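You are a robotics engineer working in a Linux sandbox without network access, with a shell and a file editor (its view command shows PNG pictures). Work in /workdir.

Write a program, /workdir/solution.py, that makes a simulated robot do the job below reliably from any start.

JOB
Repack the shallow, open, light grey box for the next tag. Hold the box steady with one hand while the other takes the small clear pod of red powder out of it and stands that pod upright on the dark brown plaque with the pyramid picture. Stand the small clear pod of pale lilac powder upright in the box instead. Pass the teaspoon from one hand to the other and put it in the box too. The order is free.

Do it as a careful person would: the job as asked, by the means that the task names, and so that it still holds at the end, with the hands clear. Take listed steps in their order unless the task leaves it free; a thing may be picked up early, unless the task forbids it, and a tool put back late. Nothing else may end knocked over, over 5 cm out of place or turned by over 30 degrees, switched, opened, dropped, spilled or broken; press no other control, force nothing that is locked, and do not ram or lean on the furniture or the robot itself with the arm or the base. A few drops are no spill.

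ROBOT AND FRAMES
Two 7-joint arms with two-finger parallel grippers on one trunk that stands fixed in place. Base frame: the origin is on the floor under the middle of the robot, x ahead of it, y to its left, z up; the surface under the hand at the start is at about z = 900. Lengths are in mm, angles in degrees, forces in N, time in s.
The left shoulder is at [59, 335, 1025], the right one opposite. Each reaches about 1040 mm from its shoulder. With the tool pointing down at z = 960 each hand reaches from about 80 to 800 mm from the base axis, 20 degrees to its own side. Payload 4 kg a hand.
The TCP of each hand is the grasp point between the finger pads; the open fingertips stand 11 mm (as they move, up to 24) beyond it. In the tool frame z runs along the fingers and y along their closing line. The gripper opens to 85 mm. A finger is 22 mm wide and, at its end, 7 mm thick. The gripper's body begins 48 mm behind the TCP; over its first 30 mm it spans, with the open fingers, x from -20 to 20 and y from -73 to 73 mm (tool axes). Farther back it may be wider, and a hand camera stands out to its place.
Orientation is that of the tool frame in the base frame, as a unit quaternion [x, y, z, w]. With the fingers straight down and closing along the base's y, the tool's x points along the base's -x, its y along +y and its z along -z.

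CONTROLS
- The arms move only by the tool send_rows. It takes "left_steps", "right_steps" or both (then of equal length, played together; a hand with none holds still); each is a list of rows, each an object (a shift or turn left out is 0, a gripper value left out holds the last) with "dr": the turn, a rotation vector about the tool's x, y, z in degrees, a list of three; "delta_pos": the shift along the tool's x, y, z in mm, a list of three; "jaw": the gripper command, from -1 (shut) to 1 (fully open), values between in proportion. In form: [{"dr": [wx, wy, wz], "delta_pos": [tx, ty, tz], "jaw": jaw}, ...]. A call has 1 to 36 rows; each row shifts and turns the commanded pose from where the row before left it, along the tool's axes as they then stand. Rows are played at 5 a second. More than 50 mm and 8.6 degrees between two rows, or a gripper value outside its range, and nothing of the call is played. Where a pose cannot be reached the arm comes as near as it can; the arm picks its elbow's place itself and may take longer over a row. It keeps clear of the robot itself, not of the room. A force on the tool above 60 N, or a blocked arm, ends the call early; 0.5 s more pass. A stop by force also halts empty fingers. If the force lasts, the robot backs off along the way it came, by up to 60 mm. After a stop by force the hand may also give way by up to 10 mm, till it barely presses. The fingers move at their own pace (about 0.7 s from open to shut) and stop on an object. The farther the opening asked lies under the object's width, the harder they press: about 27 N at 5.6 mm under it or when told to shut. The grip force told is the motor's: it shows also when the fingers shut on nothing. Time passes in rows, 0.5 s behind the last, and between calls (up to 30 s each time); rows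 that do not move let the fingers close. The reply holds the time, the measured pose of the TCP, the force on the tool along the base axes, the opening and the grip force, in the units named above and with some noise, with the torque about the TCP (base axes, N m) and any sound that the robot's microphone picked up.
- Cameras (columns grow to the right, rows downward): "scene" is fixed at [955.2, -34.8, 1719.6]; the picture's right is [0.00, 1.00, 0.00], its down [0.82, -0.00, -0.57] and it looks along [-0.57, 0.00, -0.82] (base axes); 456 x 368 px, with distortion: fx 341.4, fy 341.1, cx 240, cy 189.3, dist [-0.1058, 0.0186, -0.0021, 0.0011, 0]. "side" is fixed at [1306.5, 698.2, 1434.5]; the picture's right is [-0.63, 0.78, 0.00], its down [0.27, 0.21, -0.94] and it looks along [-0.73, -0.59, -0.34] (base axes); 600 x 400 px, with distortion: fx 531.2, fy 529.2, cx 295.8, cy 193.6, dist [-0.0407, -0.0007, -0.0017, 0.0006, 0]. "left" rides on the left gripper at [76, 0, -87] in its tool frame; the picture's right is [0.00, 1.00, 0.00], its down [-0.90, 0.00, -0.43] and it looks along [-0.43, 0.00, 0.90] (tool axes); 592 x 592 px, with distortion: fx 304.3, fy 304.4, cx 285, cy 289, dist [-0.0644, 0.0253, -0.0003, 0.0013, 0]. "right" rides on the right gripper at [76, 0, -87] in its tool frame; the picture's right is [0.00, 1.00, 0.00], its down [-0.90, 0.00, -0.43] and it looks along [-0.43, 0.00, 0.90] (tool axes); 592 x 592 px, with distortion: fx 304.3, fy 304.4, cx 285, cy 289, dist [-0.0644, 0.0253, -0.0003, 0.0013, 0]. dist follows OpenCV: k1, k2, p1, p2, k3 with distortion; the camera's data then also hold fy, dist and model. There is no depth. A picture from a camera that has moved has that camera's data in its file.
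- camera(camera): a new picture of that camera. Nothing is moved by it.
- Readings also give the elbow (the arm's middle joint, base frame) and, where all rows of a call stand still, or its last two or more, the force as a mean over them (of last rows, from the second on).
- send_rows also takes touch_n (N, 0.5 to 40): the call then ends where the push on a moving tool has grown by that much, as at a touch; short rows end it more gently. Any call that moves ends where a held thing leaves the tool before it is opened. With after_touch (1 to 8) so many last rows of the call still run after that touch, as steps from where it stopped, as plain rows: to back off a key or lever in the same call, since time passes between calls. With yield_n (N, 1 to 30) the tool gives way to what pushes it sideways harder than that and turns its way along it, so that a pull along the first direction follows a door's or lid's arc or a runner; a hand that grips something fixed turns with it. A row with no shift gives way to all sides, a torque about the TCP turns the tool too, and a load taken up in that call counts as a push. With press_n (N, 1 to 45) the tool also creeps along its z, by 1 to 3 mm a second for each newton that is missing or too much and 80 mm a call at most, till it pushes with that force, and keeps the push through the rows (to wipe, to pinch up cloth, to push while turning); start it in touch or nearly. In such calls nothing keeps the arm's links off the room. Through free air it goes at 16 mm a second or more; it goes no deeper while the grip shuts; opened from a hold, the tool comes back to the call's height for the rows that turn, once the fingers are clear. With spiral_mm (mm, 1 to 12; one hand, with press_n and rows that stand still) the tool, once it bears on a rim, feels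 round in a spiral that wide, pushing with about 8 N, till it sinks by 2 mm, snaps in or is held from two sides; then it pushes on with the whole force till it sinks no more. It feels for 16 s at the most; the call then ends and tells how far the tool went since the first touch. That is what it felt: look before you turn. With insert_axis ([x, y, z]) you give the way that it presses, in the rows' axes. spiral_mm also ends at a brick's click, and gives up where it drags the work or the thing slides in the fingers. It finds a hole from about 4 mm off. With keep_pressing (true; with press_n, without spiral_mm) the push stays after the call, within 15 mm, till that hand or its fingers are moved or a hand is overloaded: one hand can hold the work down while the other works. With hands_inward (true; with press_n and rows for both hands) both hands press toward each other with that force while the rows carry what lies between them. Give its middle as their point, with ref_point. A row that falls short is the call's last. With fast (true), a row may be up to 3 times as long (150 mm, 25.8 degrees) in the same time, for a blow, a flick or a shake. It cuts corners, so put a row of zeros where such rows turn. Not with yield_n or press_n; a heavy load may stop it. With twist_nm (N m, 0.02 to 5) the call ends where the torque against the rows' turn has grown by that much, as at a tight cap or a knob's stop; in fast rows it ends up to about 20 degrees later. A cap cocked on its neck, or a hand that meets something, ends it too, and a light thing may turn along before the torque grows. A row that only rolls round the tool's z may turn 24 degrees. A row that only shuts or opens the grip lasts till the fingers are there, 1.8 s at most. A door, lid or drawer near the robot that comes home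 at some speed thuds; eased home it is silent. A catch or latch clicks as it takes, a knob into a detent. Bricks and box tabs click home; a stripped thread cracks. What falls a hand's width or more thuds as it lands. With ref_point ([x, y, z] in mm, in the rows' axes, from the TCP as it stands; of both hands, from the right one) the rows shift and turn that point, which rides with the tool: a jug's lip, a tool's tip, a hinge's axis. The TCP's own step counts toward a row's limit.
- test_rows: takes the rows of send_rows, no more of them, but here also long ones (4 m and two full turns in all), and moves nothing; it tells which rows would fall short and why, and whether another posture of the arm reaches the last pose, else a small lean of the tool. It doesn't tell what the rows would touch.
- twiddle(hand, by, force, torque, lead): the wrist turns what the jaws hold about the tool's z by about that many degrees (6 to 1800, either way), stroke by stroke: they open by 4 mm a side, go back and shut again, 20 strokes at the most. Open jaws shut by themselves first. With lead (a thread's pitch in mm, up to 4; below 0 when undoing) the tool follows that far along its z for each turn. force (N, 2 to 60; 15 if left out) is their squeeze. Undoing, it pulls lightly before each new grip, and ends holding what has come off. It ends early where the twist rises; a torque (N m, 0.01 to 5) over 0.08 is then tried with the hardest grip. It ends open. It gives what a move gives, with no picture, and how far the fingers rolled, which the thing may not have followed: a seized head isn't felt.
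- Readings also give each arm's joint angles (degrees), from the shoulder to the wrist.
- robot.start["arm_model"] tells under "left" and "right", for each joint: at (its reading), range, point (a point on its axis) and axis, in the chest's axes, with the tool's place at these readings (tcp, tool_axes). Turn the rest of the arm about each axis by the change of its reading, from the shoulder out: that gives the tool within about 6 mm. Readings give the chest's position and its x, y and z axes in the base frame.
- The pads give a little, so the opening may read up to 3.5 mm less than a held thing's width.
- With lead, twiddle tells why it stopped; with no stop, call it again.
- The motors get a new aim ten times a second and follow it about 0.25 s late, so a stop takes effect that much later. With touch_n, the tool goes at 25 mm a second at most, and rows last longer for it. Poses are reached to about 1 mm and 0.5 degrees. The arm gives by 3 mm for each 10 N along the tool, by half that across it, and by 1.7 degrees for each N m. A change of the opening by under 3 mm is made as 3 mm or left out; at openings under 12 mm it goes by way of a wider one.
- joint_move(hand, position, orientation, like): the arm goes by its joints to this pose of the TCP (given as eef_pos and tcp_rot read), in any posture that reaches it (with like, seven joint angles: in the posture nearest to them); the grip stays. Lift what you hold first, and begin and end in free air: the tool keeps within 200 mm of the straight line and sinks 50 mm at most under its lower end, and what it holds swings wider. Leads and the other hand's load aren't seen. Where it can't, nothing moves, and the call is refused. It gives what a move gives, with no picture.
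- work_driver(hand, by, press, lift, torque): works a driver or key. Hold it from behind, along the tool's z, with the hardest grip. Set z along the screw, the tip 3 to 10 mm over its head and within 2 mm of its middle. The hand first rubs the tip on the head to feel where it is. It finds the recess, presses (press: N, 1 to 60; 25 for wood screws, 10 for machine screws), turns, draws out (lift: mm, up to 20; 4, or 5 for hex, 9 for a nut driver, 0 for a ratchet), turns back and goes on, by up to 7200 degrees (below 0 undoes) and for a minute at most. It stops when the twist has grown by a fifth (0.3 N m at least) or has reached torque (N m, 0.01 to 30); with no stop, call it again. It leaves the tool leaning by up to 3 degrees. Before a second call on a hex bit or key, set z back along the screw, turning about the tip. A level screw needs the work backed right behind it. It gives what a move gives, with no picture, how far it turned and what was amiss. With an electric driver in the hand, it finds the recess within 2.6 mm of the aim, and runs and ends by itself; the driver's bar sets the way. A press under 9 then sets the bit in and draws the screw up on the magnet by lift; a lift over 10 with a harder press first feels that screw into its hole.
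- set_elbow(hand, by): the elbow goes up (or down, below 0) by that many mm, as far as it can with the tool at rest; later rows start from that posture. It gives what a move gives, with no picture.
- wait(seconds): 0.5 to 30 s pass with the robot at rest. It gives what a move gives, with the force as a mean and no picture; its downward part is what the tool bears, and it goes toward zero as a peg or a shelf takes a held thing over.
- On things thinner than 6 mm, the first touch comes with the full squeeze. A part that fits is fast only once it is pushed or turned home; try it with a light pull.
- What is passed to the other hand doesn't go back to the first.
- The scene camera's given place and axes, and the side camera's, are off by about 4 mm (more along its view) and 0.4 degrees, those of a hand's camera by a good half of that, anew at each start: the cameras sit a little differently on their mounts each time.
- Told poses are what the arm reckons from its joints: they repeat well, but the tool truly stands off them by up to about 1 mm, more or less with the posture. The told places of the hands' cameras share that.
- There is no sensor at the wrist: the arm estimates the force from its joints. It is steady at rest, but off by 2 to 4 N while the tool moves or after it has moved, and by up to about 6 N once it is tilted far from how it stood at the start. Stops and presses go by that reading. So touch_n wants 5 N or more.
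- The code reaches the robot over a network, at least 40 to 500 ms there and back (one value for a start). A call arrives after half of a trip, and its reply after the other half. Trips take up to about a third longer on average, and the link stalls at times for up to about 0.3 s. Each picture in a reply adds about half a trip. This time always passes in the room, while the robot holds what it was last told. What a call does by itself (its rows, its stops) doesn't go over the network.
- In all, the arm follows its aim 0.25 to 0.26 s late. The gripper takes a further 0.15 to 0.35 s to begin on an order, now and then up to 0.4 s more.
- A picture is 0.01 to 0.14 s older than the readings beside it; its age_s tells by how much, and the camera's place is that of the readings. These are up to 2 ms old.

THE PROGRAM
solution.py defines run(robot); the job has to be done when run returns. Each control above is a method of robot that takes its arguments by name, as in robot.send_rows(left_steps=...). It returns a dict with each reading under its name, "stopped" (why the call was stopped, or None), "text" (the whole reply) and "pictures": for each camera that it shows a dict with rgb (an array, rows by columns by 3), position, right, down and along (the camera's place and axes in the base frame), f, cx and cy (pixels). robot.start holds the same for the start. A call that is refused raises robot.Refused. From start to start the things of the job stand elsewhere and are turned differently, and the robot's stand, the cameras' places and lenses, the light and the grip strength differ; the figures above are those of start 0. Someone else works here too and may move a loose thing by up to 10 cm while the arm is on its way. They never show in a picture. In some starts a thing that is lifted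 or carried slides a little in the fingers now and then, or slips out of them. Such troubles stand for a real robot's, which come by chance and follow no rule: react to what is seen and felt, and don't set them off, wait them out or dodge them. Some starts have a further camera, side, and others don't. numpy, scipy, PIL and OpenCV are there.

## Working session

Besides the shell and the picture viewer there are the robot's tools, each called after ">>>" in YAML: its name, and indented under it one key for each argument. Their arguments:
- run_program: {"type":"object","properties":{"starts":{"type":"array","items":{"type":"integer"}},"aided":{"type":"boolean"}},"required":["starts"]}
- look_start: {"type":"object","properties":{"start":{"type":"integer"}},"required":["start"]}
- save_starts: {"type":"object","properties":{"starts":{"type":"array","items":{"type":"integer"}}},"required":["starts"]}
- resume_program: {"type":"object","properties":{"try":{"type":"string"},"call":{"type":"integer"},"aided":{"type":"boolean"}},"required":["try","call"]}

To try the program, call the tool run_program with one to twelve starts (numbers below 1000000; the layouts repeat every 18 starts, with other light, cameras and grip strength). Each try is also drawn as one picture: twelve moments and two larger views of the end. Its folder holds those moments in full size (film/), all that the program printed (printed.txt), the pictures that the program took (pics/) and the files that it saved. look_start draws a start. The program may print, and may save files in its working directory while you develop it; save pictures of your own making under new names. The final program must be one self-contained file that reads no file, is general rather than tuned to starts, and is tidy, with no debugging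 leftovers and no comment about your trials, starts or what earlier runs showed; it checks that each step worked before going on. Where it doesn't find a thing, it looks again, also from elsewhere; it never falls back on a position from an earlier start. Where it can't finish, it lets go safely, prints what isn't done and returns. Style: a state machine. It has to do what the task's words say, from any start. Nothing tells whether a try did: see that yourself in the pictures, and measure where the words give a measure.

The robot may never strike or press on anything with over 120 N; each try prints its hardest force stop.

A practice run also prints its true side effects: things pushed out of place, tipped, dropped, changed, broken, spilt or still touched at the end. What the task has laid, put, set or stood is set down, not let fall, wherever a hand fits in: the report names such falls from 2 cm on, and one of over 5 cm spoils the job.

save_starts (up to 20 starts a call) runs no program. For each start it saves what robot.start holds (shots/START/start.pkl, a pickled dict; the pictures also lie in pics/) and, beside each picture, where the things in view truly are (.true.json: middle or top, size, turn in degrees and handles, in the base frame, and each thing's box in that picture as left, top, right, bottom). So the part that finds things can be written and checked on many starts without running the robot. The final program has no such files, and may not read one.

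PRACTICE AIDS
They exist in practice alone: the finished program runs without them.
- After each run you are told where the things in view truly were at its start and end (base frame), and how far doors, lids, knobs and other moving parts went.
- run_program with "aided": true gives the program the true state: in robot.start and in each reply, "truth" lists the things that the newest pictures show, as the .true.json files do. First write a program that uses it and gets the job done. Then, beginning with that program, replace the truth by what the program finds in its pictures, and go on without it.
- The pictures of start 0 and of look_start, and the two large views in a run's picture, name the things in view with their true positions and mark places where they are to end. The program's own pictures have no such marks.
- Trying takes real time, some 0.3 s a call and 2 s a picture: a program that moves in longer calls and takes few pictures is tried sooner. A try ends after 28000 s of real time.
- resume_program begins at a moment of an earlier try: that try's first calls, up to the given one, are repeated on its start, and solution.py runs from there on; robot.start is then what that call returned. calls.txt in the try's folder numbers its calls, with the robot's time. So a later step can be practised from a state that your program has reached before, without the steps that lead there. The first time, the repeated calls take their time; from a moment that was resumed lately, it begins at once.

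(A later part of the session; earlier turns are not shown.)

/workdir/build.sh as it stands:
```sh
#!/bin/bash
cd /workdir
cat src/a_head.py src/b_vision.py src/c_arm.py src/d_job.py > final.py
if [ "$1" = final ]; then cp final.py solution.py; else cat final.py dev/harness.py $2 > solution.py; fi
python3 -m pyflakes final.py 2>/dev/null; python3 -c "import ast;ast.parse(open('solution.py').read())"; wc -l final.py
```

```bash
cd /workdir && sed -n '/STATE stand_lilac/,/STATE choose/p' runs/022_start147/log.txt | cut -c1-190; ls runs/022_start147/*stand_lilac*; sed -n 1,40p dev/data.py
```

```text
STATE stand_lilac
   85 t133 send_ l n=3 [808.9, 43.3, 962.9] gap 42.5 F [2.0, 1.3, 1.1] j [12, 50, -21, 60, 28, 36, -18]  
   86 t137 send_ l n=16 [468.5, -134.5, 963.4] gap 42.5 F [4.7, 1.5, -0.3] j [64, 30, 6, 97, 44, 31, -75]  
   87 cam left pic 24
      T lilac powder jar [474.0, -137.0, 947.0] yaw 161.0 tilt 1
      see box [([450.9, -117.1, 900.0], 0.0, 0.61), ([422.7, -145.0, 900.0], -89.4, 0.48), ([428.9, -136.4, 900.0], 81.9, 0.43)]
   88 t138 send_ l n=1 [466.7, -136.2, 963.3] gap 42.5 F [1.2, 2.8, -3.4] j [63, 29, 4, 97, 43, 31, -73]  
   89 t139 send_ l n=16 touch [466.7, -135.6, 962.3] gap 42.5 F [1.0, 1.3, -0.4] j [63, 29, 4, 97, 44, 31, -73] STOP stopped in row 3 (left hand): the force on the tool changed by as much as
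!! STAND_LILAC: the lilac pod met something over the box
STATE stand_lilac
   90 t140 send_ l n=1 [466.3, -134.4, 963.7] gap 42.5 F [1.2, 0.6, -0.6] j [64, 29, 5, 97, 44, 31, -74]  
   91 cam left pic 25
      T lilac powder jar [472.0, -137.0, 948.0] yaw 160.0 tilt 0
      see box [([450.7, -117.3, 900.0], -0.4, 0.63), ([424.1, -143.4, 900.0], 88.5, 0.5), ([424.0, -125.4, 900.0], -89.4, 0.44)]
   92 t144 send_ l n=16 touch [467.4, -135.7, 934.1] gap 42.5 F [-0.4, 1.7, 3.7] j [66, 32, 8, 99, 47, 26, -79]  
   93 t146 send_ l n=1 [467.2, -135.7, 934.2] gap 60.5 F [-1.0, 1.0, 0.3] j [66, 32, 8, 99, 47, 26, -78]  
   94 t147 send_ l n=4 [418.7, -117.6, 997.5] gap 60.5 F [2.4, 0.2, -0.4] j [68, 22, 5, 101, 44, 35, -76]  
   95 t148 send_ l n=1 [418.8, -117.7, 999.3] gap 60.5 F [1.2, 0.7, -2.3] j [68, 22, 5, 101, 43, 36, -75]  
STATE check_lilac
   96 t149 send_ l n=4 [413.2, -138.3, 1030.0] gap 85.2 F [1.1, 0.4, -2.3] j [62, 32, 0, 70, 19, 70, -67]  
   97 cam left pic 26
      T lilac powder jar [472.0, -138.0, 918.0] yaw 160.0 tilt 0
      see lilac pod [([475.2, -141.2, 904.0], 0.0, 0.63)]
   98 t150 send_ l n=1 [391.0, -116.9, 1030.0] gap 85.2 F [2.2, -0.3, -1.0] j [63, 28, 0, 77, 20, 67, -70]  
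   99 cam left pic 27
      see box [([451.5, -116.2, 900.0], 0.6, 0.92), ([451.8, -127.2, 900.0], 0.6, 0.47), ([451.1, -101.3, 900.0], 0.7, 0.45)]
STATE choose
runs/022_start147/024_stand_lilac.pkl
runs/022_start147/025_stand_lilac.pkl
import glob,pickle,os,re
import numpy as np, cv2
def load(f):
    r=pickle.load(open(f,'rb')); cam,p=list(r['pictures'].items())[0]
    if np.ndim(p['rgb'])<3: p['rgb']=cv2.imdecode(p['rgb'],1)
    return cam,p,r
def items(tags,runs='runs/00[45]_*'):
    for d in sorted(glob.glob(runs)):
        for f in sorted(glob.glob(d+'/*.pkl')):
            tag=os.path.basename(f)[:-4].split('_',1)[1]
            if tags is None or tag in tags:
                cam,p,r=load(f)
                yield d.split('/')[1]+':'+os.path.basename(f)[:-4], cam, p, r
def truth(r,name):
    for t in r.get('truth',[]):
        if t['name']==name and 'centre' in t: return t
```

```bash
cd /workdir && ./build.sh final && cmp final.py solution.py && awk 'length>120' solution.py | wc -l && grep -cE "open\(|pickle|truth|harness|INJECT" solution.py; md5sum solution.py
```

```text
1046 final.py
0
0
e159873563607e47e3f2012f266361ad  solution.py
```

>>> run_program:
  starts: [3002,48117,91234,160003,271828,314159,424242,577215,602214,707106,866025,951413]

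```text
start 3002: the program ran to its end; ended at 149 s after 98 calls; force stops 0; side effects: none; picture: runs/023_start3002/film.png
truly, at the start (base frame, mm): powder tray middle [450.0, -110.0, 911.0], turned -90.0 degrees; red powder jar middle [450.0, -80.0, 918.0], turned -90.0 degrees; rust plaque middle [468.0, 114.0, 907.0], turned -93.0 degrees; lilac powder jar middle [815.0, 42.0, 914.0], turned 160.0 degrees; powder tray top [450.0, -110.0, 904.0], turned -90.0 degrees; teaspoon middle [504.0, -288.0, 907.0], turned -6.0 degrees; red powder lid middle [450.0, -80.0, 929.0], turned -90.0 degrees; gear stencil middle [638.0, 118.0, 901.0], its own corners [[617.0, 245.0, 902.0], [597.0, -4.0, 900.0], [659.0, -9.0, 901.0], [679.0, 240.0, 902.0]], 100% lying open; wave stencil middle [669.0, 4.0, 900.0], its own corners [[651.0, 60.0, 901.0], [647.0, -50.0, 900.0], [687.0, -51.0, 900.0], [691.0, 59.0, 901.0]], 100% lying open; word stencil middle [734.0, 146.0, 901.0], its own corners [[642.0, 229.0, 901.0], [648.0, 57.0, 900.0], [826.0, 64.0, 900.0], [820.0, 236.0, 901.0]], 100% lying open; blue art tile middle [738.0, 7.0, 902.0], turned -105.0 degrees; lilac powder lid middle [815.0, 42.0, 925.0], turned 160.0 degrees
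truly, at the end (base frame, mm): powder tray middle [450.0, -115.0, 911.0], turned -90.0 degrees; red powder jar middle [472.0, 113.0, 928.0], turned -90.0 degrees; rust plaque middle [468.0, 114.0, 907.0], turned -93.0 degrees; lilac powder jar middle [473.0, -138.0, 918.0], turned 160.0 degrees; powder tray top [450.0, -115.0, 904.0], turned -90.0 degrees; teaspoon middle [426.0, -114.0, 911.0], turned -89.0 degrees; heat tool switch middle [650.0, -425.0, 961.0], slid to 0.0 (shut 0.0, open 12.0); heat tool middle [615.0, -425.0, 928.0], turned -90.0 degrees; lilac powder lid middle [473.0, -138.0, 929.0], turned 160.0 degrees; red powder lid middle [472.0, 113.0, 939.0], turned -90.0 degrees; wooden rubbing stick middle [645.0, 493.0, 902.0], turned -142.0 degrees; rub-on transfer sheet middle [596.0, 689.0, 901.0], its own corners [[474.0, 729.0, 900.0], [518.0, 587.0, 901.0], [718.0, 649.0, 902.0], [675.0, 790.0, 900.0]], 100% lying open; frosted table mat middle [740.0, 441.0, 901.0], turned -90.0 degrees; brown craft sheet middle [742.0, 439.0, 901.0], its own corners [[593.0, 639.0, 901.0], [592.0, 239.0, 901.0], [891.0, 238.0, 901.0], [892.0, 638.0, 901.0]], 100% lying open; long board middle [675.0, -180.0, 903.0], turned -90.0 degrees
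truly, parts that move: heat tool switch slides from 0 (shut) to 12 (open) mm: 0 at the start, 0 to 0 on the way, 0 at the end

start 48117: the program ran to its end; ended at 171 s after 98 calls; force stops 0; side effects: none; picture: runs/023_start48117/film.png
truly, at the start (base frame, mm): powder tray middle [450.0, -110.0, 911.0], turned -90.0 degrees; red powder jar middle [450.0, -80.0, 918.0], turned -90.0 degrees; rust plaque middle [447.0, 284.0, 907.0], turned 138.0 degrees; lilac powder jar middle [815.0, 42.0, 914.0], turned 160.0 degrees; powder tray top [450.0, -110.0, 904.0], turned -90.0 degrees; teaspoon middle [456.0, -417.0, 907.0], turned 92.0 degrees; red powder lid middle [450.0, -80.0, 929.0], turned -90.0 degrees; long board middle [675.0, -180.0, 903.0], turned -90.0 degrees; gear stencil middle [638.0, 118.0, 901.0], its own corners [[617.0, 245.0, 902.0], [597.0, -4.0, 900.0], [659.0, -9.0, 901.0], [679.0, 240.0, 902.0]], 100% lying open; wave stencil middle [669.0, 4.0, 900.0], its own corners [[651.0, 60.0, 901.0], [647.0, -50.0, 900.0], [687.0, -51.0, 900.0], [691.0, 59.0, 901.0]], 100% lying open; heat tool middle [615.0, -425.0, 928.0], turned -90.0 degrees; heat tool switch middle [650.0, -425.0, 961.0], slid to 0.0 (shut 0.0, open 12.0); word stencil middle [734.0, 146.0, 901.0], its own corners [[642.0, 229.0, 901.0], [649.0, 57.0, 900.0], [826.0, 64.0, 900.0], [820.0, 236.0, 901.0]], 100% lying open; remedy word stamp middle [770.0, -168.0, 912.0], turned -103.0 degrees; blue art tile middle [738.0, 7.0, 902.0], turned -105.0 degrees; curious word stamp middle [820.0, -150.0, 912.0], turned -81.0 degrees
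truly, at the end (base frame, mm): powder tray middle [450.0, -112.0, 911.0], turned -90.0 degrees; red powder jar middle [448.0, 285.0, 928.0], turned -89.0 degrees; rust plaque middle [447.0, 284.0, 907.0], turned 138.0 degrees; lilac powder jar middle [470.0, -132.0, 918.0], turned 159.0 degrees; powder tray top [450.0, -112.0, 904.0], turned -90.0 degrees; teaspoon middle [423.0, -110.0, 911.0], turned -92.0 degrees; red powder lid middle [448.0, 285.0, 939.0], turned -89.0 degrees; heat tool switch middle [650.0, -425.0, 961.0], slid to 0.0 (shut 0.0, open 12.0); heat tool middle [615.0, -425.0, 928.0], turned -90.0 degrees; lilac powder lid middle [470.0, -132.0, 929.0], turned 159.0 degrees; wooden rubbing stick middle [645.0, 492.0, 902.0], turned -142.0 degrees; rub-on transfer sheet middle [596.0, 689.0, 901.0], its own corners [[474.0, 729.0, 900.0], [518.0, 587.0, 901.0], [718.0, 649.0, 902.0], [675.0, 790.0, 900.0]], 100% lying open; frosted table mat middle [740.0, 441.0, 901.0], turned -90.0 degrees; brown craft sheet middle [742.0, 438.0, 901.0], its own corners [[593.0, 639.0, 901.0], [592.0, 239.0, 901.0], [891.0, 238.0, 901.0], [892.0, 638.0, 901.0]], 100% lying open; long board middle [675.0, -180.0, 903.0], turned -90.0 degrees
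truly, parts that move: heat tool switch slides from 0 (shut) to 12 (open) mm: 0 at the start, 0 to 0 on the way, 0 at the end

start 91234: the program ran to its end; ended at 143 s after 95 calls; force stops 0; side effects: none; picture: runs/023_start91234/film.png
truly, at the start (base frame, mm): powder tray middle [400.0, -110.0, 911.0], turned -90.0 degrees; red powder jar middle [400.0, -80.0, 918.0], turned -90.0 degrees; rust plaque middle [403.0, 189.0, 907.0], turned -71.0 degrees; lilac powder jar middle [765.0, 42.0, 914.0], turned 160.0 degrees; powder tray top [400.0, -110.0, 904.0], turned -90.0 degrees; teaspoon middle [533.0, -289.0, 907.0], turned -110.0 degrees; red powder lid middle [400.0, -80.0, 929.0], turned -90.0 degrees; gear stencil middle [588.0, 118.0, 901.0], its own corners [[567.0, 245.0, 902.0], [547.0, -4.0, 900.0], [609.0, -9.0, 901.0], [629.0, 240.0, 902.0]], 100% lying open; long board middle [625.0, -180.0, 903.0], turned -90.0 degrees; heat tool switch middle [600.0, -425.0, 961.0], slid to 0.0 (shut 0.0, open 12.0); heat tool middle [565.0, -425.0, 928.0], turned -90.0 degrees; word stencil middle [684.0, 146.0, 901.0], its own corners [[592.0, 229.0, 901.0], [599.0, 57.0, 900.0], [776.0, 64.0, 900.0], [770.0, 236.0, 901.0]], 100% lying open; wave stencil middle [619.0, 4.0, 900.0], its own corners [[601.0, 60.0, 901.0], [597.0, -50.0, 900.0], [637.0, -51.0, 900.0], [641.0, 59.0, 901.0]], 100% lying open; remedy word stamp middle [720.0, -168.0, 912.0], turned -103.0 degrees; wooden rubbing stick middle [595.0, 492.0, 902.0], turned -142.0 degrees; blue art tile middle [688.0, 7.0, 902.0], turned -105.0 degrees
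truly, at the end (base frame, mm): powder tray middle [400.0, -109.0, 911.0], turned -90.0 degrees; red powder jar middle [403.0, 188.0, 928.0], turned -90.0 degrees; rust plaque middle [403.0, 189.0, 907.0], turned -71.0 degrees; lilac powder jar middle [423.0, -131.0, 918.0], turned 159.0 degrees; powder tray top [400.0, -109.0, 904.0], turned -90.0 degrees; teaspoon middle [371.0, -107.0, 911.0], turned -93.0 degrees; heat tool switch middle [600.0, -425.0, 961.0], slid to 0.0 (shut 0.0, open 12.0); heat tool middle [565.0, -425.0, 928.0], turned -90.0 degrees; red powder lid middle [403.0, 188.0, 939.0], turned -90.0 degrees; wooden rubbing stick middle [595.0, 492.0, 902.0], turned -142.0 degrees; lilac powder lid middle [423.0, -131.0, 929.0], turned 159.0 degrees; frosted table mat middle [690.0, 441.0, 901.0], turned -90.0 degrees; brown craft sheet middle [692.0, 438.0, 901.0], its own corners [[543.0, 639.0, 901.0], [542.0, 239.0, 901.0], [841.0, 238.0, 901.0], [842.0, 638.0, 901.0]], 100% lying open; long board middle [625.0, -180.0, 903.0], turned -90.0 degrees; rub-on transfer sheet middle [546.0, 689.0, 901.0], its own corners [[424.0, 729.0, 900.0], [468.0, 587.0, 901.0], [668.0, 649.0, 902.0], [625.0, 790.0, 900.0]], 100% lying open; gear stencil middle [588.0, 118.0, 901.0], its own corners [[567.0, 245.0, 902.0], [547.0, -4.0, 900.0], [609.0, -9.0, 901.0], [629.0, 240.0, 902.0]], 100% lying open
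truly, parts that move: heat tool switch slides from 0 (shut) to 12 (open) mm: 0 at the start, 0 to 0 on the way, 0 at the end

start 160003: the program ran to its end; ended at 157 s after 96 calls; force stops 0; side effects: none; picture: runs/023_start160003/film.png
truly, at the start (base frame, mm): powder tray middle [450.0, -110.0, 911.0], turned -90.0 degrees; red powder jar middle [450.0, -80.0, 918.0], turned -90.0 degrees; rust plaque middle [479.0, 121.0, 907.0], turned -102.0 degrees; lilac powder jar middle [815.0, 42.0, 914.0], turned 160.0 degrees; powder tray top [450.0, -110.0, 904.0], turned -90.0 degrees; teaspoon middle [539.0, -299.0, 907.0], turned -68.0 degrees; red powder lid middle [450.0, -80.0, 929.0], turned -90.0 degrees; gear stencil middle [638.0, 118.0, 901.0], its own corners [[617.0, 245.0, 902.0], [597.0, -4.0, 900.0], [659.0, -9.0, 901.0], [679.0, 240.0, 902.0]], 100% lying open; wave stencil middle [669.0, 4.0, 900.0], its own corners [[651.0, 60.0, 901.0], [647.0, -50.0, 900.0], [687.0, -51.0, 900.0], [691.0, 59.0, 901.0]], 100% lying open; word stencil middle [734.0, 146.0, 901.0], its own corners [[642.0, 229.0, 901.0], [649.0, 57.0, 900.0], [826.0, 64.0, 900.0], [820.0, 236.0, 901.0]], 100% lying open; blue art tile middle [738.0, 7.0, 902.0], turned -105.0 degrees; long board middle [675.0, -180.0, 903.0], turned -90.0 degrees; wooden rubbing stick middle [645.0, 492.0, 902.0], turned -142.0 degrees
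truly, at the end (base frame, mm): powder tray middle [449.0, -111.0, 911.0], turned -90.0 degrees; red powder jar middle [477.0, 121.0, 928.0], turned -90.0 degrees; rust plaque middle [479.0, 121.0, 907.0], turned -102.0 degrees; lilac powder jar middle [470.0, -132.0, 918.0], turned 159.0 degrees; powder tray top [449.0, -111.0, 904.0], turned -90.0 degrees; teaspoon middle [421.0, -110.0, 911.0], turned -90.0 degrees; heat tool switch middle [650.0, -425.0, 961.0], slid to 0.0 (shut 0.0, open 12.0); heat tool middle [615.0, -425.0, 928.0], turned -90.0 degrees; lilac powder lid middle [470.0, -132.0, 929.0], turned 159.0 degrees; red powder lid middle [477.0, 121.0, 939.0], turned -90.0 degrees; wooden rubbing stick middle [645.0, 492.0, 902.0], turned -142.0 degrees; rub-on transfer sheet middle [596.0, 689.0, 901.0], its own corners [[474.0, 729.0, 900.0], [518.0, 587.0, 901.0], [718.0, 649.0, 902.0], [675.0, 790.0, 900.0]], 100% lying open; frosted table mat middle [740.0, 441.0, 901.0], turned -90.0 degrees; brown craft sheet middle [742.0, 438.0, 901.0], its own corners [[593.0, 639.0, 901.0], [592.0, 239.0, 901.0], [891.0, 238.0, 901.0], [892.0, 638.0, 901.0]], 100% lying open; long board middle [675.0, -180.0, 903.0], turned -90.0 degrees
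truly, parts that move: heat tool switch slides from 0 (shut) to 12 (open) mm: 0 at the start, 0 to 0 on the way, 0 at the end

start 271828: the program ran to its end; ended at 155 s after 95 calls; force stops 0; side effects: none; picture: runs/023_start271828/film.png
truly, at the start (base frame, mm): powder tray middle [400.0, -110.0, 911.0], turned -90.0 degrees; red powder jar middle [400.0, -80.0, 918.0], turned -90.0 degrees; rust plaque middle [403.0, 189.0, 907.0], turned -71.0 degrees; lilac powder jar middle [765.0, 42.0, 914.0], turned 160.0 degrees; powder tray top [400.0, -110.0, 904.0], turned -90.0 degrees; teaspoon middle [533.0, -289.0, 907.0], turned -110.0 degrees; red powder lid middle [400.0, -80.0, 929.0], turned -90.0 degrees; gear stencil middle [588.0, 118.0, 901.0], its own corners [[567.0, 245.0, 902.0], [547.0, -4.0, 900.0], [609.0, -9.0, 901.0], [629.0, 240.0, 902.0]], 100% lying open; wave stencil middle [619.0, 4.0, 900.0], its own corners [[601.0, 60.0, 901.0], [597.0, -50.0, 900.0], [637.0, -51.0, 900.0], [641.0, 59.0, 901.0]], 100% lying open; word stencil middle [684.0, 146.0, 901.0], its own corners [[592.0, 229.0, 901.0], [599.0, 57.0, 900.0], [776.0, 64.0, 900.0], [770.0, 236.0, 901.0]], 100% lying open; blue art tile middle [688.0, 7.0, 902.0], turned -105.0 degrees; long board middle [625.0, -180.0, 903.0], turned -90.0 degrees; heat tool switch middle [600.0, -425.0, 961.0], slid to 0.0 (shut 0.0, open 12.0); heat tool middle [565.0, -425.0, 928.0], turned -90.0 degrees
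truly, at the end (base frame, mm): powder tray middle [399.0, -110.0, 911.0], turned -90.0 degrees; red powder jar middle [405.0, 190.0, 928.0], turned -90.0 degrees; rust plaque middle [403.0, 189.0, 907.0], turned -71.0 degrees; lilac powder jar middle [421.0, -129.0, 918.0], turned 160.0 degrees; powder tray top [399.0, -110.0, 904.0], turned -90.0 degrees; teaspoon middle [372.0, -109.0, 911.0], turned -90.0 degrees; heat tool switch middle [600.0, -425.0, 961.0], slid to 0.0 (shut 0.0, open 12.0); heat tool middle [565.0, -425.0, 928.0], turned -90.0 degrees; red powder lid middle [405.0, 190.0, 939.0], turned -90.0 degrees; wooden rubbing stick middle [595.0, 492.0, 902.0], turned -142.0 degrees; lilac powder lid middle [421.0, -129.0, 929.0], turned 160.0 degrees; frosted table mat middle [690.0, 441.0, 901.0], turned -90.0 degrees; brown craft sheet middle [692.0, 438.0, 901.0], its own corners [[543.0, 639.0, 901.0], [542.0, 239.0, 901.0], [841.0, 238.0, 901.0], [842.0, 638.0, 901.0]], 100% lying open; long board middle [625.0, -180.0, 903.0], turned -90.0 degrees; rub-on transfer sheet middle [546.0, 689.0, 901.0], its own corners [[424.0, 729.0, 900.0], [468.0, 587.0, 901.0], [668.0, 649.0, 902.0], [625.0, 790.0, 900.0]], 100% lying open; gear stencil middle [588.0, 118.0, 901.0], its own corners [[567.0, 245.0, 902.0], [547.0, -4.0, 900.0], [609.0, -9.0, 901.0], [629.0, 240.0, 902.0]], 100% lying open
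truly, parts that move: heat tool switch slides from 0 (shut) to 12 (open) mm: 0 at the start, 0 to 0 on the way, 0 at the end

start 314159: the program ran to its end; ended at 285 s after 159 calls; force stops 0; side effects: none; picture: runs/023_start314159/film.png
truly, at the start (base frame, mm): powder tray middle [450.0, -60.0, 911.0], turned -90.0 degrees; red powder jar middle [450.0, -30.0, 918.0], turned -90.0 degrees; rust plaque middle [454.0, 330.0, 907.0], turned 62.0 degrees; lilac powder jar middle [815.0, 92.0, 914.0], turned 160.0 degrees; powder tray top [450.0, -60.0, 904.0], turned -90.0 degrees; teaspoon middle [651.0, -259.0, 907.0], turned -128.0 degrees; red powder lid middle [450.0, -30.0, 929.0], turned -90.0 degrees; gear stencil middle [638.0, 168.0, 901.0], its own corners [[617.0, 295.0, 902.0], [597.0, 46.0, 900.0], [659.0, 41.0, 901.0], [679.0, 290.0, 902.0]], 100% lying open; wave stencil middle [669.0, 54.0, 900.0], its own corners [[651.0, 110.0, 901.0], [647.0, 0.0, 900.0], [687.0, -1.0, 900.0], [691.0, 109.0, 901.0]], 100% lying open; word stencil middle [734.0, 196.0, 901.0], its own corners [[642.0, 279.0, 901.0], [649.0, 107.0, 900.0], [826.0, 114.0, 900.0], [820.0, 286.0, 901.0]], 100% lying open; blue art tile middle [738.0, 57.0, 902.0], turned -105.0 degrees; long board middle [675.0, -130.0, 903.0], turned -90.0 degrees; heat tool middle [615.0, -375.0, 928.0], turned -90.0 degrees; heat tool switch middle [650.0, -375.0, 961.0], slid to 0.0 (shut 0.0, open 12.0)
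truly, at the end (base frame, mm): powder tray middle [449.0, -58.0, 911.0], turned -90.0 degrees; red powder jar middle [455.0, 330.0, 928.0], turned -90.0 degrees; rust plaque middle [454.0, 330.0, 907.0], turned 62.0 degrees; lilac powder jar middle [471.0, -79.0, 918.0], turned 158.0 degrees; powder tray top [449.0, -58.0, 904.0], turned -90.0 degrees; teaspoon middle [414.0, -52.0, 912.0], turned -99.0 degrees; red powder lid middle [455.0, 330.0, 939.0], turned -90.0 degrees; heat tool switch middle [650.0, -375.0, 961.0], slid to 0.0 (shut 0.0, open 12.0); heat tool middle [615.0, -375.0, 928.0], turned -90.0 degrees; wooden rubbing stick middle [645.0, 542.0, 902.0], turned -142.0 degrees; lilac powder lid middle [471.0, -79.0, 929.0], turned 158.0 degrees; gear stencil middle [638.0, 168.0, 901.0], its own corners [[617.0, 295.0, 902.0], [597.0, 46.0, 900.0], [659.0, 41.0, 901.0], [679.0, 290.0, 902.0]], 100% lying open
truly, parts that move: heat tool switch slides from 0 (shut) to 12 (open) mm: 0 at the start, 0 to 0 on the way, 0 at the end; red ink pad lid turns from 0 (shut) to 180 (open) degrees: 180 at the start, 180 to 180 on the way, 180 at the end
TAKE_SPOON: the teaspoon is no longer between the fingers
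CHECK_SPOON: the teaspoon was not found
CHECK_SPOON: the teaspoon was not found
Not done: pass the teaspoon over and put it in the box.

start 424242: the program ran to its end; ended at 159 s after 95 calls; force stops 0; side effects: none; picture: runs/023_start424242/film.png
truly, at the start (base frame, mm): powder tray middle [400.0, -110.0, 911.0], turned -90.0 degrees; red powder jar middle [400.0, -80.0, 918.0], turned -90.0 degrees; rust plaque middle [446.0, 126.0, 907.0], turned -11.0 degrees; lilac powder jar middle [765.0, 42.0, 914.0], turned 160.0 degrees; powder tray top [400.0, -110.0, 904.0], turned -90.0 degrees; teaspoon middle [528.0, -95.0, 907.0], turned 85.0 degrees; gear stencil middle [588.0, 118.0, 901.0], its own corners [[567.0, 245.0, 902.0], [547.0, -4.0, 900.0], [609.0, -9.0, 901.0], [629.0, 240.0, 902.0]], 100% lying open; red powder lid middle [400.0, -80.0, 929.0], turned -90.0 degrees; wave stencil middle [619.0, 4.0, 900.0], its own corners [[601.0, 60.0, 901.0], [597.0, -50.0, 900.0], [637.0, -51.0, 900.0], [641.0, 59.0, 901.0]], 100% lying open; word stencil middle [684.0, 146.0, 901.0], its own corners [[592.0, 229.0, 901.0], [599.0, 57.0, 900.0], [776.0, 64.0, 900.0], [770.0, 236.0, 901.0]], 100% lying open; blue art tile middle [688.0, 7.0, 902.0], turned -105.0 degrees; lilac powder lid middle [765.0, 42.0, 925.0], turned 160.0 degrees; long board middle [625.0, -180.0, 903.0], turned -90.0 degrees; heat tool switch middle [600.0, -425.0, 961.0], slid to 0.0 (shut 0.0, open 12.0); heat tool middle [565.0, -425.0, 928.0], turned -90.0 degrees; remedy word stamp middle [720.0, -168.0, 912.0], turned -103.0 degrees
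truly, at the end (base frame, mm): powder tray middle [397.0, -114.0, 911.0], turned -88.0 degrees; red powder jar middle [446.0, 125.0, 928.0], turned -90.0 degrees; rust plaque middle [446.0, 126.0, 907.0], turned -11.0 degrees; lilac powder jar middle [421.0, -132.0, 918.0], turned 161.0 degrees; powder tray top [397.0, -114.0, 904.0], turned -88.0 degrees; teaspoon middle [370.0, -114.0, 911.0], turned -90.0 degrees; heat tool switch middle [600.0, -425.0, 961.0], slid to 0.0 (shut 0.0, open 12.0); heat tool middle [565.0, -425.0, 928.0], turned -90.0 degrees; wooden rubbing stick middle [595.0, 492.0, 902.0], turned -142.0 degrees; lilac powder lid middle [421.0, -132.0, 929.0], turned 161.0 degrees; red powder lid middle [446.0, 125.0, 939.0], turned -90.0 degrees; frosted table mat middle [690.0, 441.0, 901.0], turned -90.0 degrees; brown craft sheet middle [692.0, 438.0, 901.0], its own corners [[543.0, 639.0, 901.0], [542.0, 239.0, 901.0], [841.0, 238.0, 901.0], [842.0, 638.0, 901.0]], 100% lying open; long board middle [625.0, -180.0, 903.0], turned -90.0 degrees; rub-on transfer sheet middle [546.0, 689.0, 901.0], its own corners [[424.0, 729.0, 900.0], [468.0, 587.0, 901.0], [668.0, 649.0, 902.0], [625.0, 790.0, 900.0]], 100% lying open; gear stencil middle [588.0, 118.0, 901.0], its own corners [[567.0, 245.0, 902.0], [547.0, -4.0, 900.0], [609.0, -9.0, 901.0], [629.0, 240.0, 902.0]], 100% lying open
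truly, parts that move: heat tool switch slides from 0 (shut) to 12 (open) mm: 0 at the start, 0 to 0 on the way, 0 at the end

start 577215: the program ran to its end; ended at 172 s after 107 calls; force stops 0; side effects: none; picture: runs/023_start577215/film.png
truly, at the start (base frame, mm): powder tray middle [450.0, -110.0, 911.0], turned -90.0 degrees; red powder jar middle [450.0, -80.0, 918.0], turned -90.0 degrees; rust plaque middle [525.0, 94.0, 907.0], turned -91.0 degrees; lilac powder jar middle [815.0, 42.0, 914.0], turned 160.0 degrees; powder tray top [450.0, -110.0, 904.0], turned -90.0 degrees; teaspoon middle [367.0, -370.0, 907.0], turned 143.0 degrees; red powder lid middle [450.0, -80.0, 929.0], turned -90.0 degrees; gear stencil middle [638.0, 118.0, 901.0], its own corners [[617.0, 245.0, 902.0], [597.0, -4.0, 900.0], [659.0, -9.0, 901.0], [679.0, 240.0, 902.0]], 100% lying open; long board middle [675.0, -180.0, 903.0], turned -90.0 degrees; wave stencil middle [669.0, 4.0, 900.0], its own corners [[651.0, 60.0, 901.0], [647.0, -50.0, 900.0], [687.0, -51.0, 900.0], [691.0, 59.0, 901.0]], 100% lying open; word stencil middle [734.0, 146.0, 901.0], its own corners [[642.0, 229.0, 901.0], [649.0, 57.0, 900.0], [826.0, 64.0, 900.0], [820.0, 236.0, 901.0]], 100% lying open; heat tool middle [615.0, -425.0, 928.0], turned -90.0 degrees; heat tool switch middle [650.0, -425.0, 961.0], slid to 0.0 (shut 0.0, open 12.0); blue art tile middle [738.0, 7.0, 902.0], turned -105.0 degrees; remedy word stamp middle [770.0, -168.0, 912.0], turned -103.0 degrees; lilac powder lid middle [815.0, 42.0, 925.0], turned 160.0 degrees
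truly, at the end (base frame, mm): powder tray middle [450.0, -112.0, 911.0], turned -90.0 degrees; red powder jar middle [527.0, 94.0, 928.0], turned -89.0 degrees; rust plaque middle [525.0, 94.0, 907.0], turned -91.0 degrees; lilac powder jar middle [471.0, -129.0, 918.0], turned 159.0 degrees; powder tray top [450.0, -112.0, 904.0], turned -90.0 degrees; teaspoon middle [423.0, -109.0, 911.0], turned -91.0 degrees; heat tool switch middle [650.0, -425.0, 961.0], slid to 0.0 (shut 0.0, open 12.0); heat tool middle [615.0, -425.0, 928.0], turned -90.0 degrees; lilac powder lid middle [471.0, -129.0, 929.0], turned 159.0 degrees; wooden rubbing stick middle [645.0, 492.0, 902.0], turned -142.0 degrees; red powder lid middle [527.0, 94.0, 939.0], turned -89.0 degrees; rub-on transfer sheet middle [596.0, 689.0, 901.0], its own corners [[474.0, 729.0, 900.0], [518.0, 587.0, 901.0], [718.0, 649.0, 902.0], [675.0, 790.0, 900.0]], 100% lying open; frosted table mat middle [740.0, 441.0, 901.0], turned -90.0 degrees; brown craft sheet middle [742.0, 438.0, 901.0], its own corners [[593.0, 639.0, 901.0], [592.0, 239.0, 901.0], [891.0, 238.0, 901.0], [892.0, 638.0, 901.0]], 100% lying open; long board middle [675.0, -180.0, 903.0], turned -90.0 degrees
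truly, parts that move: heat tool switch slides from 0 (shut) to 12 (open) mm: 0 at the start, 0 to 0 on the way, 0 at the end
TAKE_SPOON: stopped in row 4 (right hand): the held thing left the tool; the commanded pose is now the measured one

start 602214: the program ran to its end; ended at 158 s after 104 calls; force stops 0; side effects: none; picture: runs/023_start602214/film.png
truly, at the start (base frame, mm): powder tray middle [500.0, -110.0, 911.0], turned -90.0 degrees; red powder jar middle [500.0, -80.0, 918.0], turned -90.0 degrees; rust plaque middle [515.0, 218.0, 907.0], turned 168.0 degrees; lilac powder jar middle [865.0, 42.0, 914.0], turned 160.0 degrees; powder tray top [500.0, -110.0, 904.0], turned -90.0 degrees; teaspoon middle [533.0, -292.0, 907.0], turned -20.0 degrees; red powder lid middle [500.0, -80.0, 929.0], turned -90.0 degrees; heat tool middle [665.0, -425.0, 928.0], turned -90.0 degrees; long board middle [725.0, -180.0, 903.0], turned -90.0 degrees; heat tool switch middle [700.0, -425.0, 961.0], slid to 0.0 (shut 0.0, open 12.0); gear stencil middle [688.0, 118.0, 901.0], its own corners [[667.0, 245.0, 902.0], [647.0, -4.0, 900.0], [709.0, -9.0, 901.0], [729.0, 240.0, 902.0]], 100% lying open
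truly, at the end (base frame, mm): powder tray middle [498.0, -113.0, 911.0], turned -89.0 degrees; red powder jar middle [514.0, 216.0, 928.0], turned -90.0 degrees; rust plaque middle [515.0, 218.0, 907.0], turned 168.0 degrees; lilac powder jar middle [519.0, -133.0, 918.0], turned 161.0 degrees; powder tray top [498.0, -113.0, 904.0], turned -89.0 degrees; teaspoon middle [470.0, -113.0, 911.0], turned -89.0 degrees; red powder lid middle [514.0, 216.0, 939.0], turned -90.0 degrees; heat tool middle [665.0, -425.0, 928.0], turned -90.0 degrees; heat tool switch middle [700.0, -425.0, 961.0], slid to 0.0 (shut 0.0, open 12.0); lilac powder lid middle [519.0, -133.0, 929.0], turned 161.0 degrees; wooden rubbing stick middle [695.0, 492.0, 902.0], turned -142.0 degrees
truly, parts that move: heat tool switch slides from 0 (shut) to 12 (open) mm: 0 at the start, 0 to 0 on the way, 0 at the end
TAKE_SPOON: the teaspoon is no longer between the fingers

start 707106: the program ran to its end; ended at 177 s after 106 calls; force stops 0; side effects: none; picture: runs/023_start707106/film.png
truly, at the start (base frame, mm): powder tray middle [500.0, -110.0, 911.0], turned -90.0 degrees; red powder jar middle [500.0, -80.0, 918.0], turned -90.0 degrees; rust plaque middle [510.0, 120.0, 907.0], turned -105.0 degrees; lilac powder jar middle [865.0, 42.0, 914.0], turned 160.0 degrees; powder tray top [500.0, -110.0, 904.0], turned -90.0 degrees; teaspoon middle [657.0, -306.0, 907.0], turned 93.0 degrees; red powder lid middle [500.0, -80.0, 929.0], turned -90.0 degrees; long board middle [725.0, -180.0, 903.0], turned -90.0 degrees; heat tool middle [665.0, -425.0, 928.0], turned -90.0 degrees; heat tool switch middle [700.0, -425.0, 961.0], slid to 0.0 (shut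 0.0, open 12.0); gear stencil middle [688.0, 118.0, 901.0], its own corners [[667.0, 245.0, 902.0], [647.0, -4.0, 900.0], [709.0, -9.0, 901.0], [729.0, 240.0, 902.0]], 100% lying open
truly, at the end (base frame, mm): powder tray middle [500.0, -113.0, 911.0], turned -90.0 degrees; red powder jar middle [510.0, 119.0, 928.0], turned -90.0 degrees; rust plaque middle [510.0, 120.0, 907.0], turned -105.0 degrees; lilac powder jar middle [522.0, -135.0, 918.0], turned 159.0 degrees; powder tray top [500.0, -113.0, 904.0], turned -90.0 degrees; teaspoon middle [475.0, -111.0, 911.0], turned -90.0 degrees; heat tool middle [665.0, -425.0, 928.0], turned -90.0 degrees; lilac powder lid middle [522.0, -135.0, 929.0], turned 159.0 degrees; red powder lid middle [510.0, 119.0, 939.0], turned -90.0 degrees; heat tool switch middle [700.0, -425.0, 961.0], slid to 0.0 (shut 0.0, open 12.0); wooden rubbing stick middle [695.0, 493.0, 902.0], turned -142.0 degrees
truly, parts that move: heat tool switch slides from 0 (shut) to 12 (open) mm: 0 at the start, 0 to 0 on the way, 0 at the end
TAKE_SPOON: the teaspoon is no longer between the fingers

start 866025: the program ran to its end; ended at 181 s after 107 calls; force stops 0; side effects: none; picture: runs/023_start866025/film.png
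truly, at the start (base frame, mm): powder tray middle [450.0, -110.0, 911.0], turned -90.0 degrees; red powder jar middle [450.0, -80.0, 918.0], turned -90.0 degrees; rust plaque middle [525.0, 94.0, 907.0], turned -91.0 degrees; lilac powder jar middle [815.0, 42.0, 914.0], turned 160.0 degrees; powder tray top [450.0, -110.0, 904.0], turned -90.0 degrees; teaspoon middle [367.0, -370.0, 907.0], turned 143.0 degrees; red powder lid middle [450.0, -80.0, 929.0], turned -90.0 degrees; gear stencil middle [638.0, 118.0, 901.0], its own corners [[617.0, 245.0, 902.0], [597.0, -4.0, 900.0], [659.0, -9.0, 901.0], [679.0, 240.0, 902.0]], 100% lying open; long board middle [675.0, -180.0, 903.0], turned -90.0 degrees
truly, at the end (base frame, mm): powder tray middle [448.0, -110.0, 911.0], turned -89.0 degrees; red powder jar middle [526.0, 92.0, 928.0], turned -90.0 degrees; rust plaque middle [525.0, 94.0, 907.0], turned -91.0 degrees; lilac powder jar middle [471.0, -131.0, 918.0], turned 161.0 degrees; powder tray top [448.0, -110.0, 904.0], turned -89.0 degrees; teaspoon middle [421.0, -111.0, 911.0], turned -88.0 degrees; heat tool switch middle [650.0, -425.0, 961.0], slid to 0.0 (shut 0.0, open 12.0); heat tool middle [615.0, -425.0, 928.0], turned -90.0 degrees; lilac powder lid middle [471.0, -131.0, 929.0], turned 161.0 degrees; wooden rubbing stick middle [645.0, 492.0, 902.0], turned -142.0 degrees; red powder lid middle [526.0, 92.0, 939.0], turned -90.0 degrees; rub-on transfer sheet middle [596.0, 689.0, 901.0], its own corners [[474.0, 729.0, 900.0], [518.0, 587.0, 901.0], [718.0, 649.0, 902.0], [675.0, 790.0, 900.0]], 100% lying open; frosted table mat middle [740.0, 441.0, 901.0], turned -90.0 degrees; brown craft sheet middle [742.0, 438.0, 901.0], its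 own corners [[593.0, 639.0, 901.0], [592.0, 239.0, 901.0], [891.0, 238.0, 901.0], [892.0, 638.0, 901.0]], 100% lying open; long board middle [675.0, -180.0, 903.0], turned -90.0 degrees
truly, parts that move: heat tool switch slides from 0 (shut) to 12 (open) mm: 0 at the start, 0 to 0 on the way, 0 at the end
TAKE_SPOON: the teaspoon is no longer between the fingers

start 951413: the program ran to its end; ended at 159 s after 110 calls; force stops 0; side effects: none; picture: runs/023_start951413/film.png
truly, at the start (base frame, mm): powder tray middle [450.0, -60.0, 911.0], turned -90.0 degrees; red powder jar middle [450.0, -30.0, 918.0], turned -90.0 degrees; rust plaque middle [454.0, 330.0, 907.0], turned 62.0 degrees; lilac powder jar middle [815.0, 92.0, 914.0], turned 160.0 degrees; powder tray top [450.0, -60.0, 904.0], turned -90.0 degrees; teaspoon middle [651.0, -259.0, 907.0], turned -128.0 degrees; red powder lid middle [450.0, -30.0, 929.0], turned -90.0 degrees; long board middle [675.0, -130.0, 903.0], turned -90.0 degrees; heat tool middle [615.0, -375.0, 928.0], turned -90.0 degrees; heat tool switch middle [650.0, -375.0, 961.0], slid to 0.0 (shut 0.0, open 12.0); wave stencil middle [669.0, 54.0, 900.0], its own corners [[651.0, 110.0, 901.0], [647.0, 0.0, 900.0], [687.0, -1.0, 900.0], [691.0, 109.0, 901.0]], 100% lying open; remedy word stamp middle [770.0, -118.0, 912.0], turned -103.0 degrees; cream mount board middle [795.0, -245.0, 901.0], turned -86.0 degrees; blue art tile middle [738.0, 57.0, 902.0], turned -105.0 degrees; gear stencil middle [638.0, 168.0, 901.0], its own corners [[617.0, 295.0, 902.0], [597.0, 46.0, 900.0], [659.0, 41.0, 901.0], [679.0, 290.0, 902.0]], 100% lying open; curious word stamp middle [820.0, -100.0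, 912.0], turned -81.0 degrees
truly, at the end (base frame, mm): powder tray middle [449.0, -63.0, 911.0], turned -90.0 degrees; red powder jar middle [453.0, 329.0, 928.0], turned -89.0 degrees; rust plaque middle [454.0, 330.0, 907.0], turned 62.0 degrees; lilac powder jar middle [471.0, -80.0, 918.0], turned 158.0 degrees; powder tray top [449.0, -63.0, 904.0], turned -90.0 degrees; teaspoon middle [423.0, -62.0, 911.0], turned -90.0 degrees; red powder lid middle [453.0, 329.0, 939.0], turned -89.0 degrees; heat tool switch middle [650.0, -375.0, 961.0], slid to 0.0 (shut 0.0, open 12.0); heat tool middle [615.0, -375.0, 928.0], turned -90.0 degrees; wooden rubbing stick middle [645.0, 543.0, 902.0], turned -142.0 degrees; lilac powder lid middle [471.0, -80.0, 929.0], turned 158.0 degrees; gear stencil middle [638.0, 168.0, 901.0], its own corners [[617.0, 295.0, 902.0], [597.0, 46.0, 900.0], [659.0, 41.0, 901.0], [679.0, 290.0, 902.0]], 100% lying open
truly, parts that move: heat tool switch slides from 0 (shut) to 12 (open) mm: 0 at the start, 0 to 0 on the way, 0 at the end; red ink pad lid turns from 0 (shut) to 180 (open) degrees: 180 at the start, 180 to 180 on the way, 180 at the end
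TAKE_SPOON: the teaspoon is no longer between the fingers
```

```bash
cd /workdir && md5sum solution.py && ls runs/023_start314159 && cat runs/023_start314159/printed.txt && ls runs/023_start314159/pics | tail -30 && tail -40 runs/023_start314159/calls.txt
```

```text
e159873563607e47e3f2012f266361ad  solution.py
calls.txt
film
film.png
pics
printed.txt
solution.py
TAKE_SPOON: the teaspoon is no longer between the fingers
CHECK_SPOON: the teaspoon was not found
CHECK_SPOON: the teaspoon was not found
Not done: pass the teaspoon over and put it in the box.
149_left.json
149_left.png
151_left.json
151_left.png
154_left.json
154_left.png
156_left.json
156_left.png
159_left.json
159_left.png
160_scene.json
160_scene.png
164_left.json
164_left.png
166_left.json
166_left.png
168_left.json
168_left.png
172_left.json
172_left.png
177_left.json
177_left.png
184_left.json
184_left.png
186_left.json
186_left.png
188_left.json
188_left.png
190_left.json
190_left.png
120 215.8 s send_rows
121 215.9 s camera
122 217.4 s send_rows
123 217.6 s camera
124 221.3 s send_rows
125 222.9 s send_rows
126 223.1 s camera
127 227.0 s send_rows
128 227.2 s camera
129 233.2 s send_rows
130 233.3 s camera
131 234.2 s camera
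132 245.3 s send_rows
133 247.0 s send_rows
134 247.2 s camera
135 250.4 s send_rows
136 250.6 s camera
137 253.3 s send_rows
138 253.5 s camera
139 254.6 s send_rows
140 256.2 s send_rows
141 258.5 s send_rows
142 258.6 s camera
143 261.9 s send_rows
144 263.1 s send_rows
145 267.0 s send_rows
146 267.2 s camera
147 268.3 s send_rows
148 272.2 s send_rows
149 273.4 s send_rows
150 274.9 s send_rows
151 276.4 s send_rows
152 276.6 s camera
153 277.7 s send_rows
154 278.1 s camera
155 281.6 s send_rows
156 281.7 s camera
157 282.8 s send_rows
158 283.0 s camera
159 284.8 s send_rows
```

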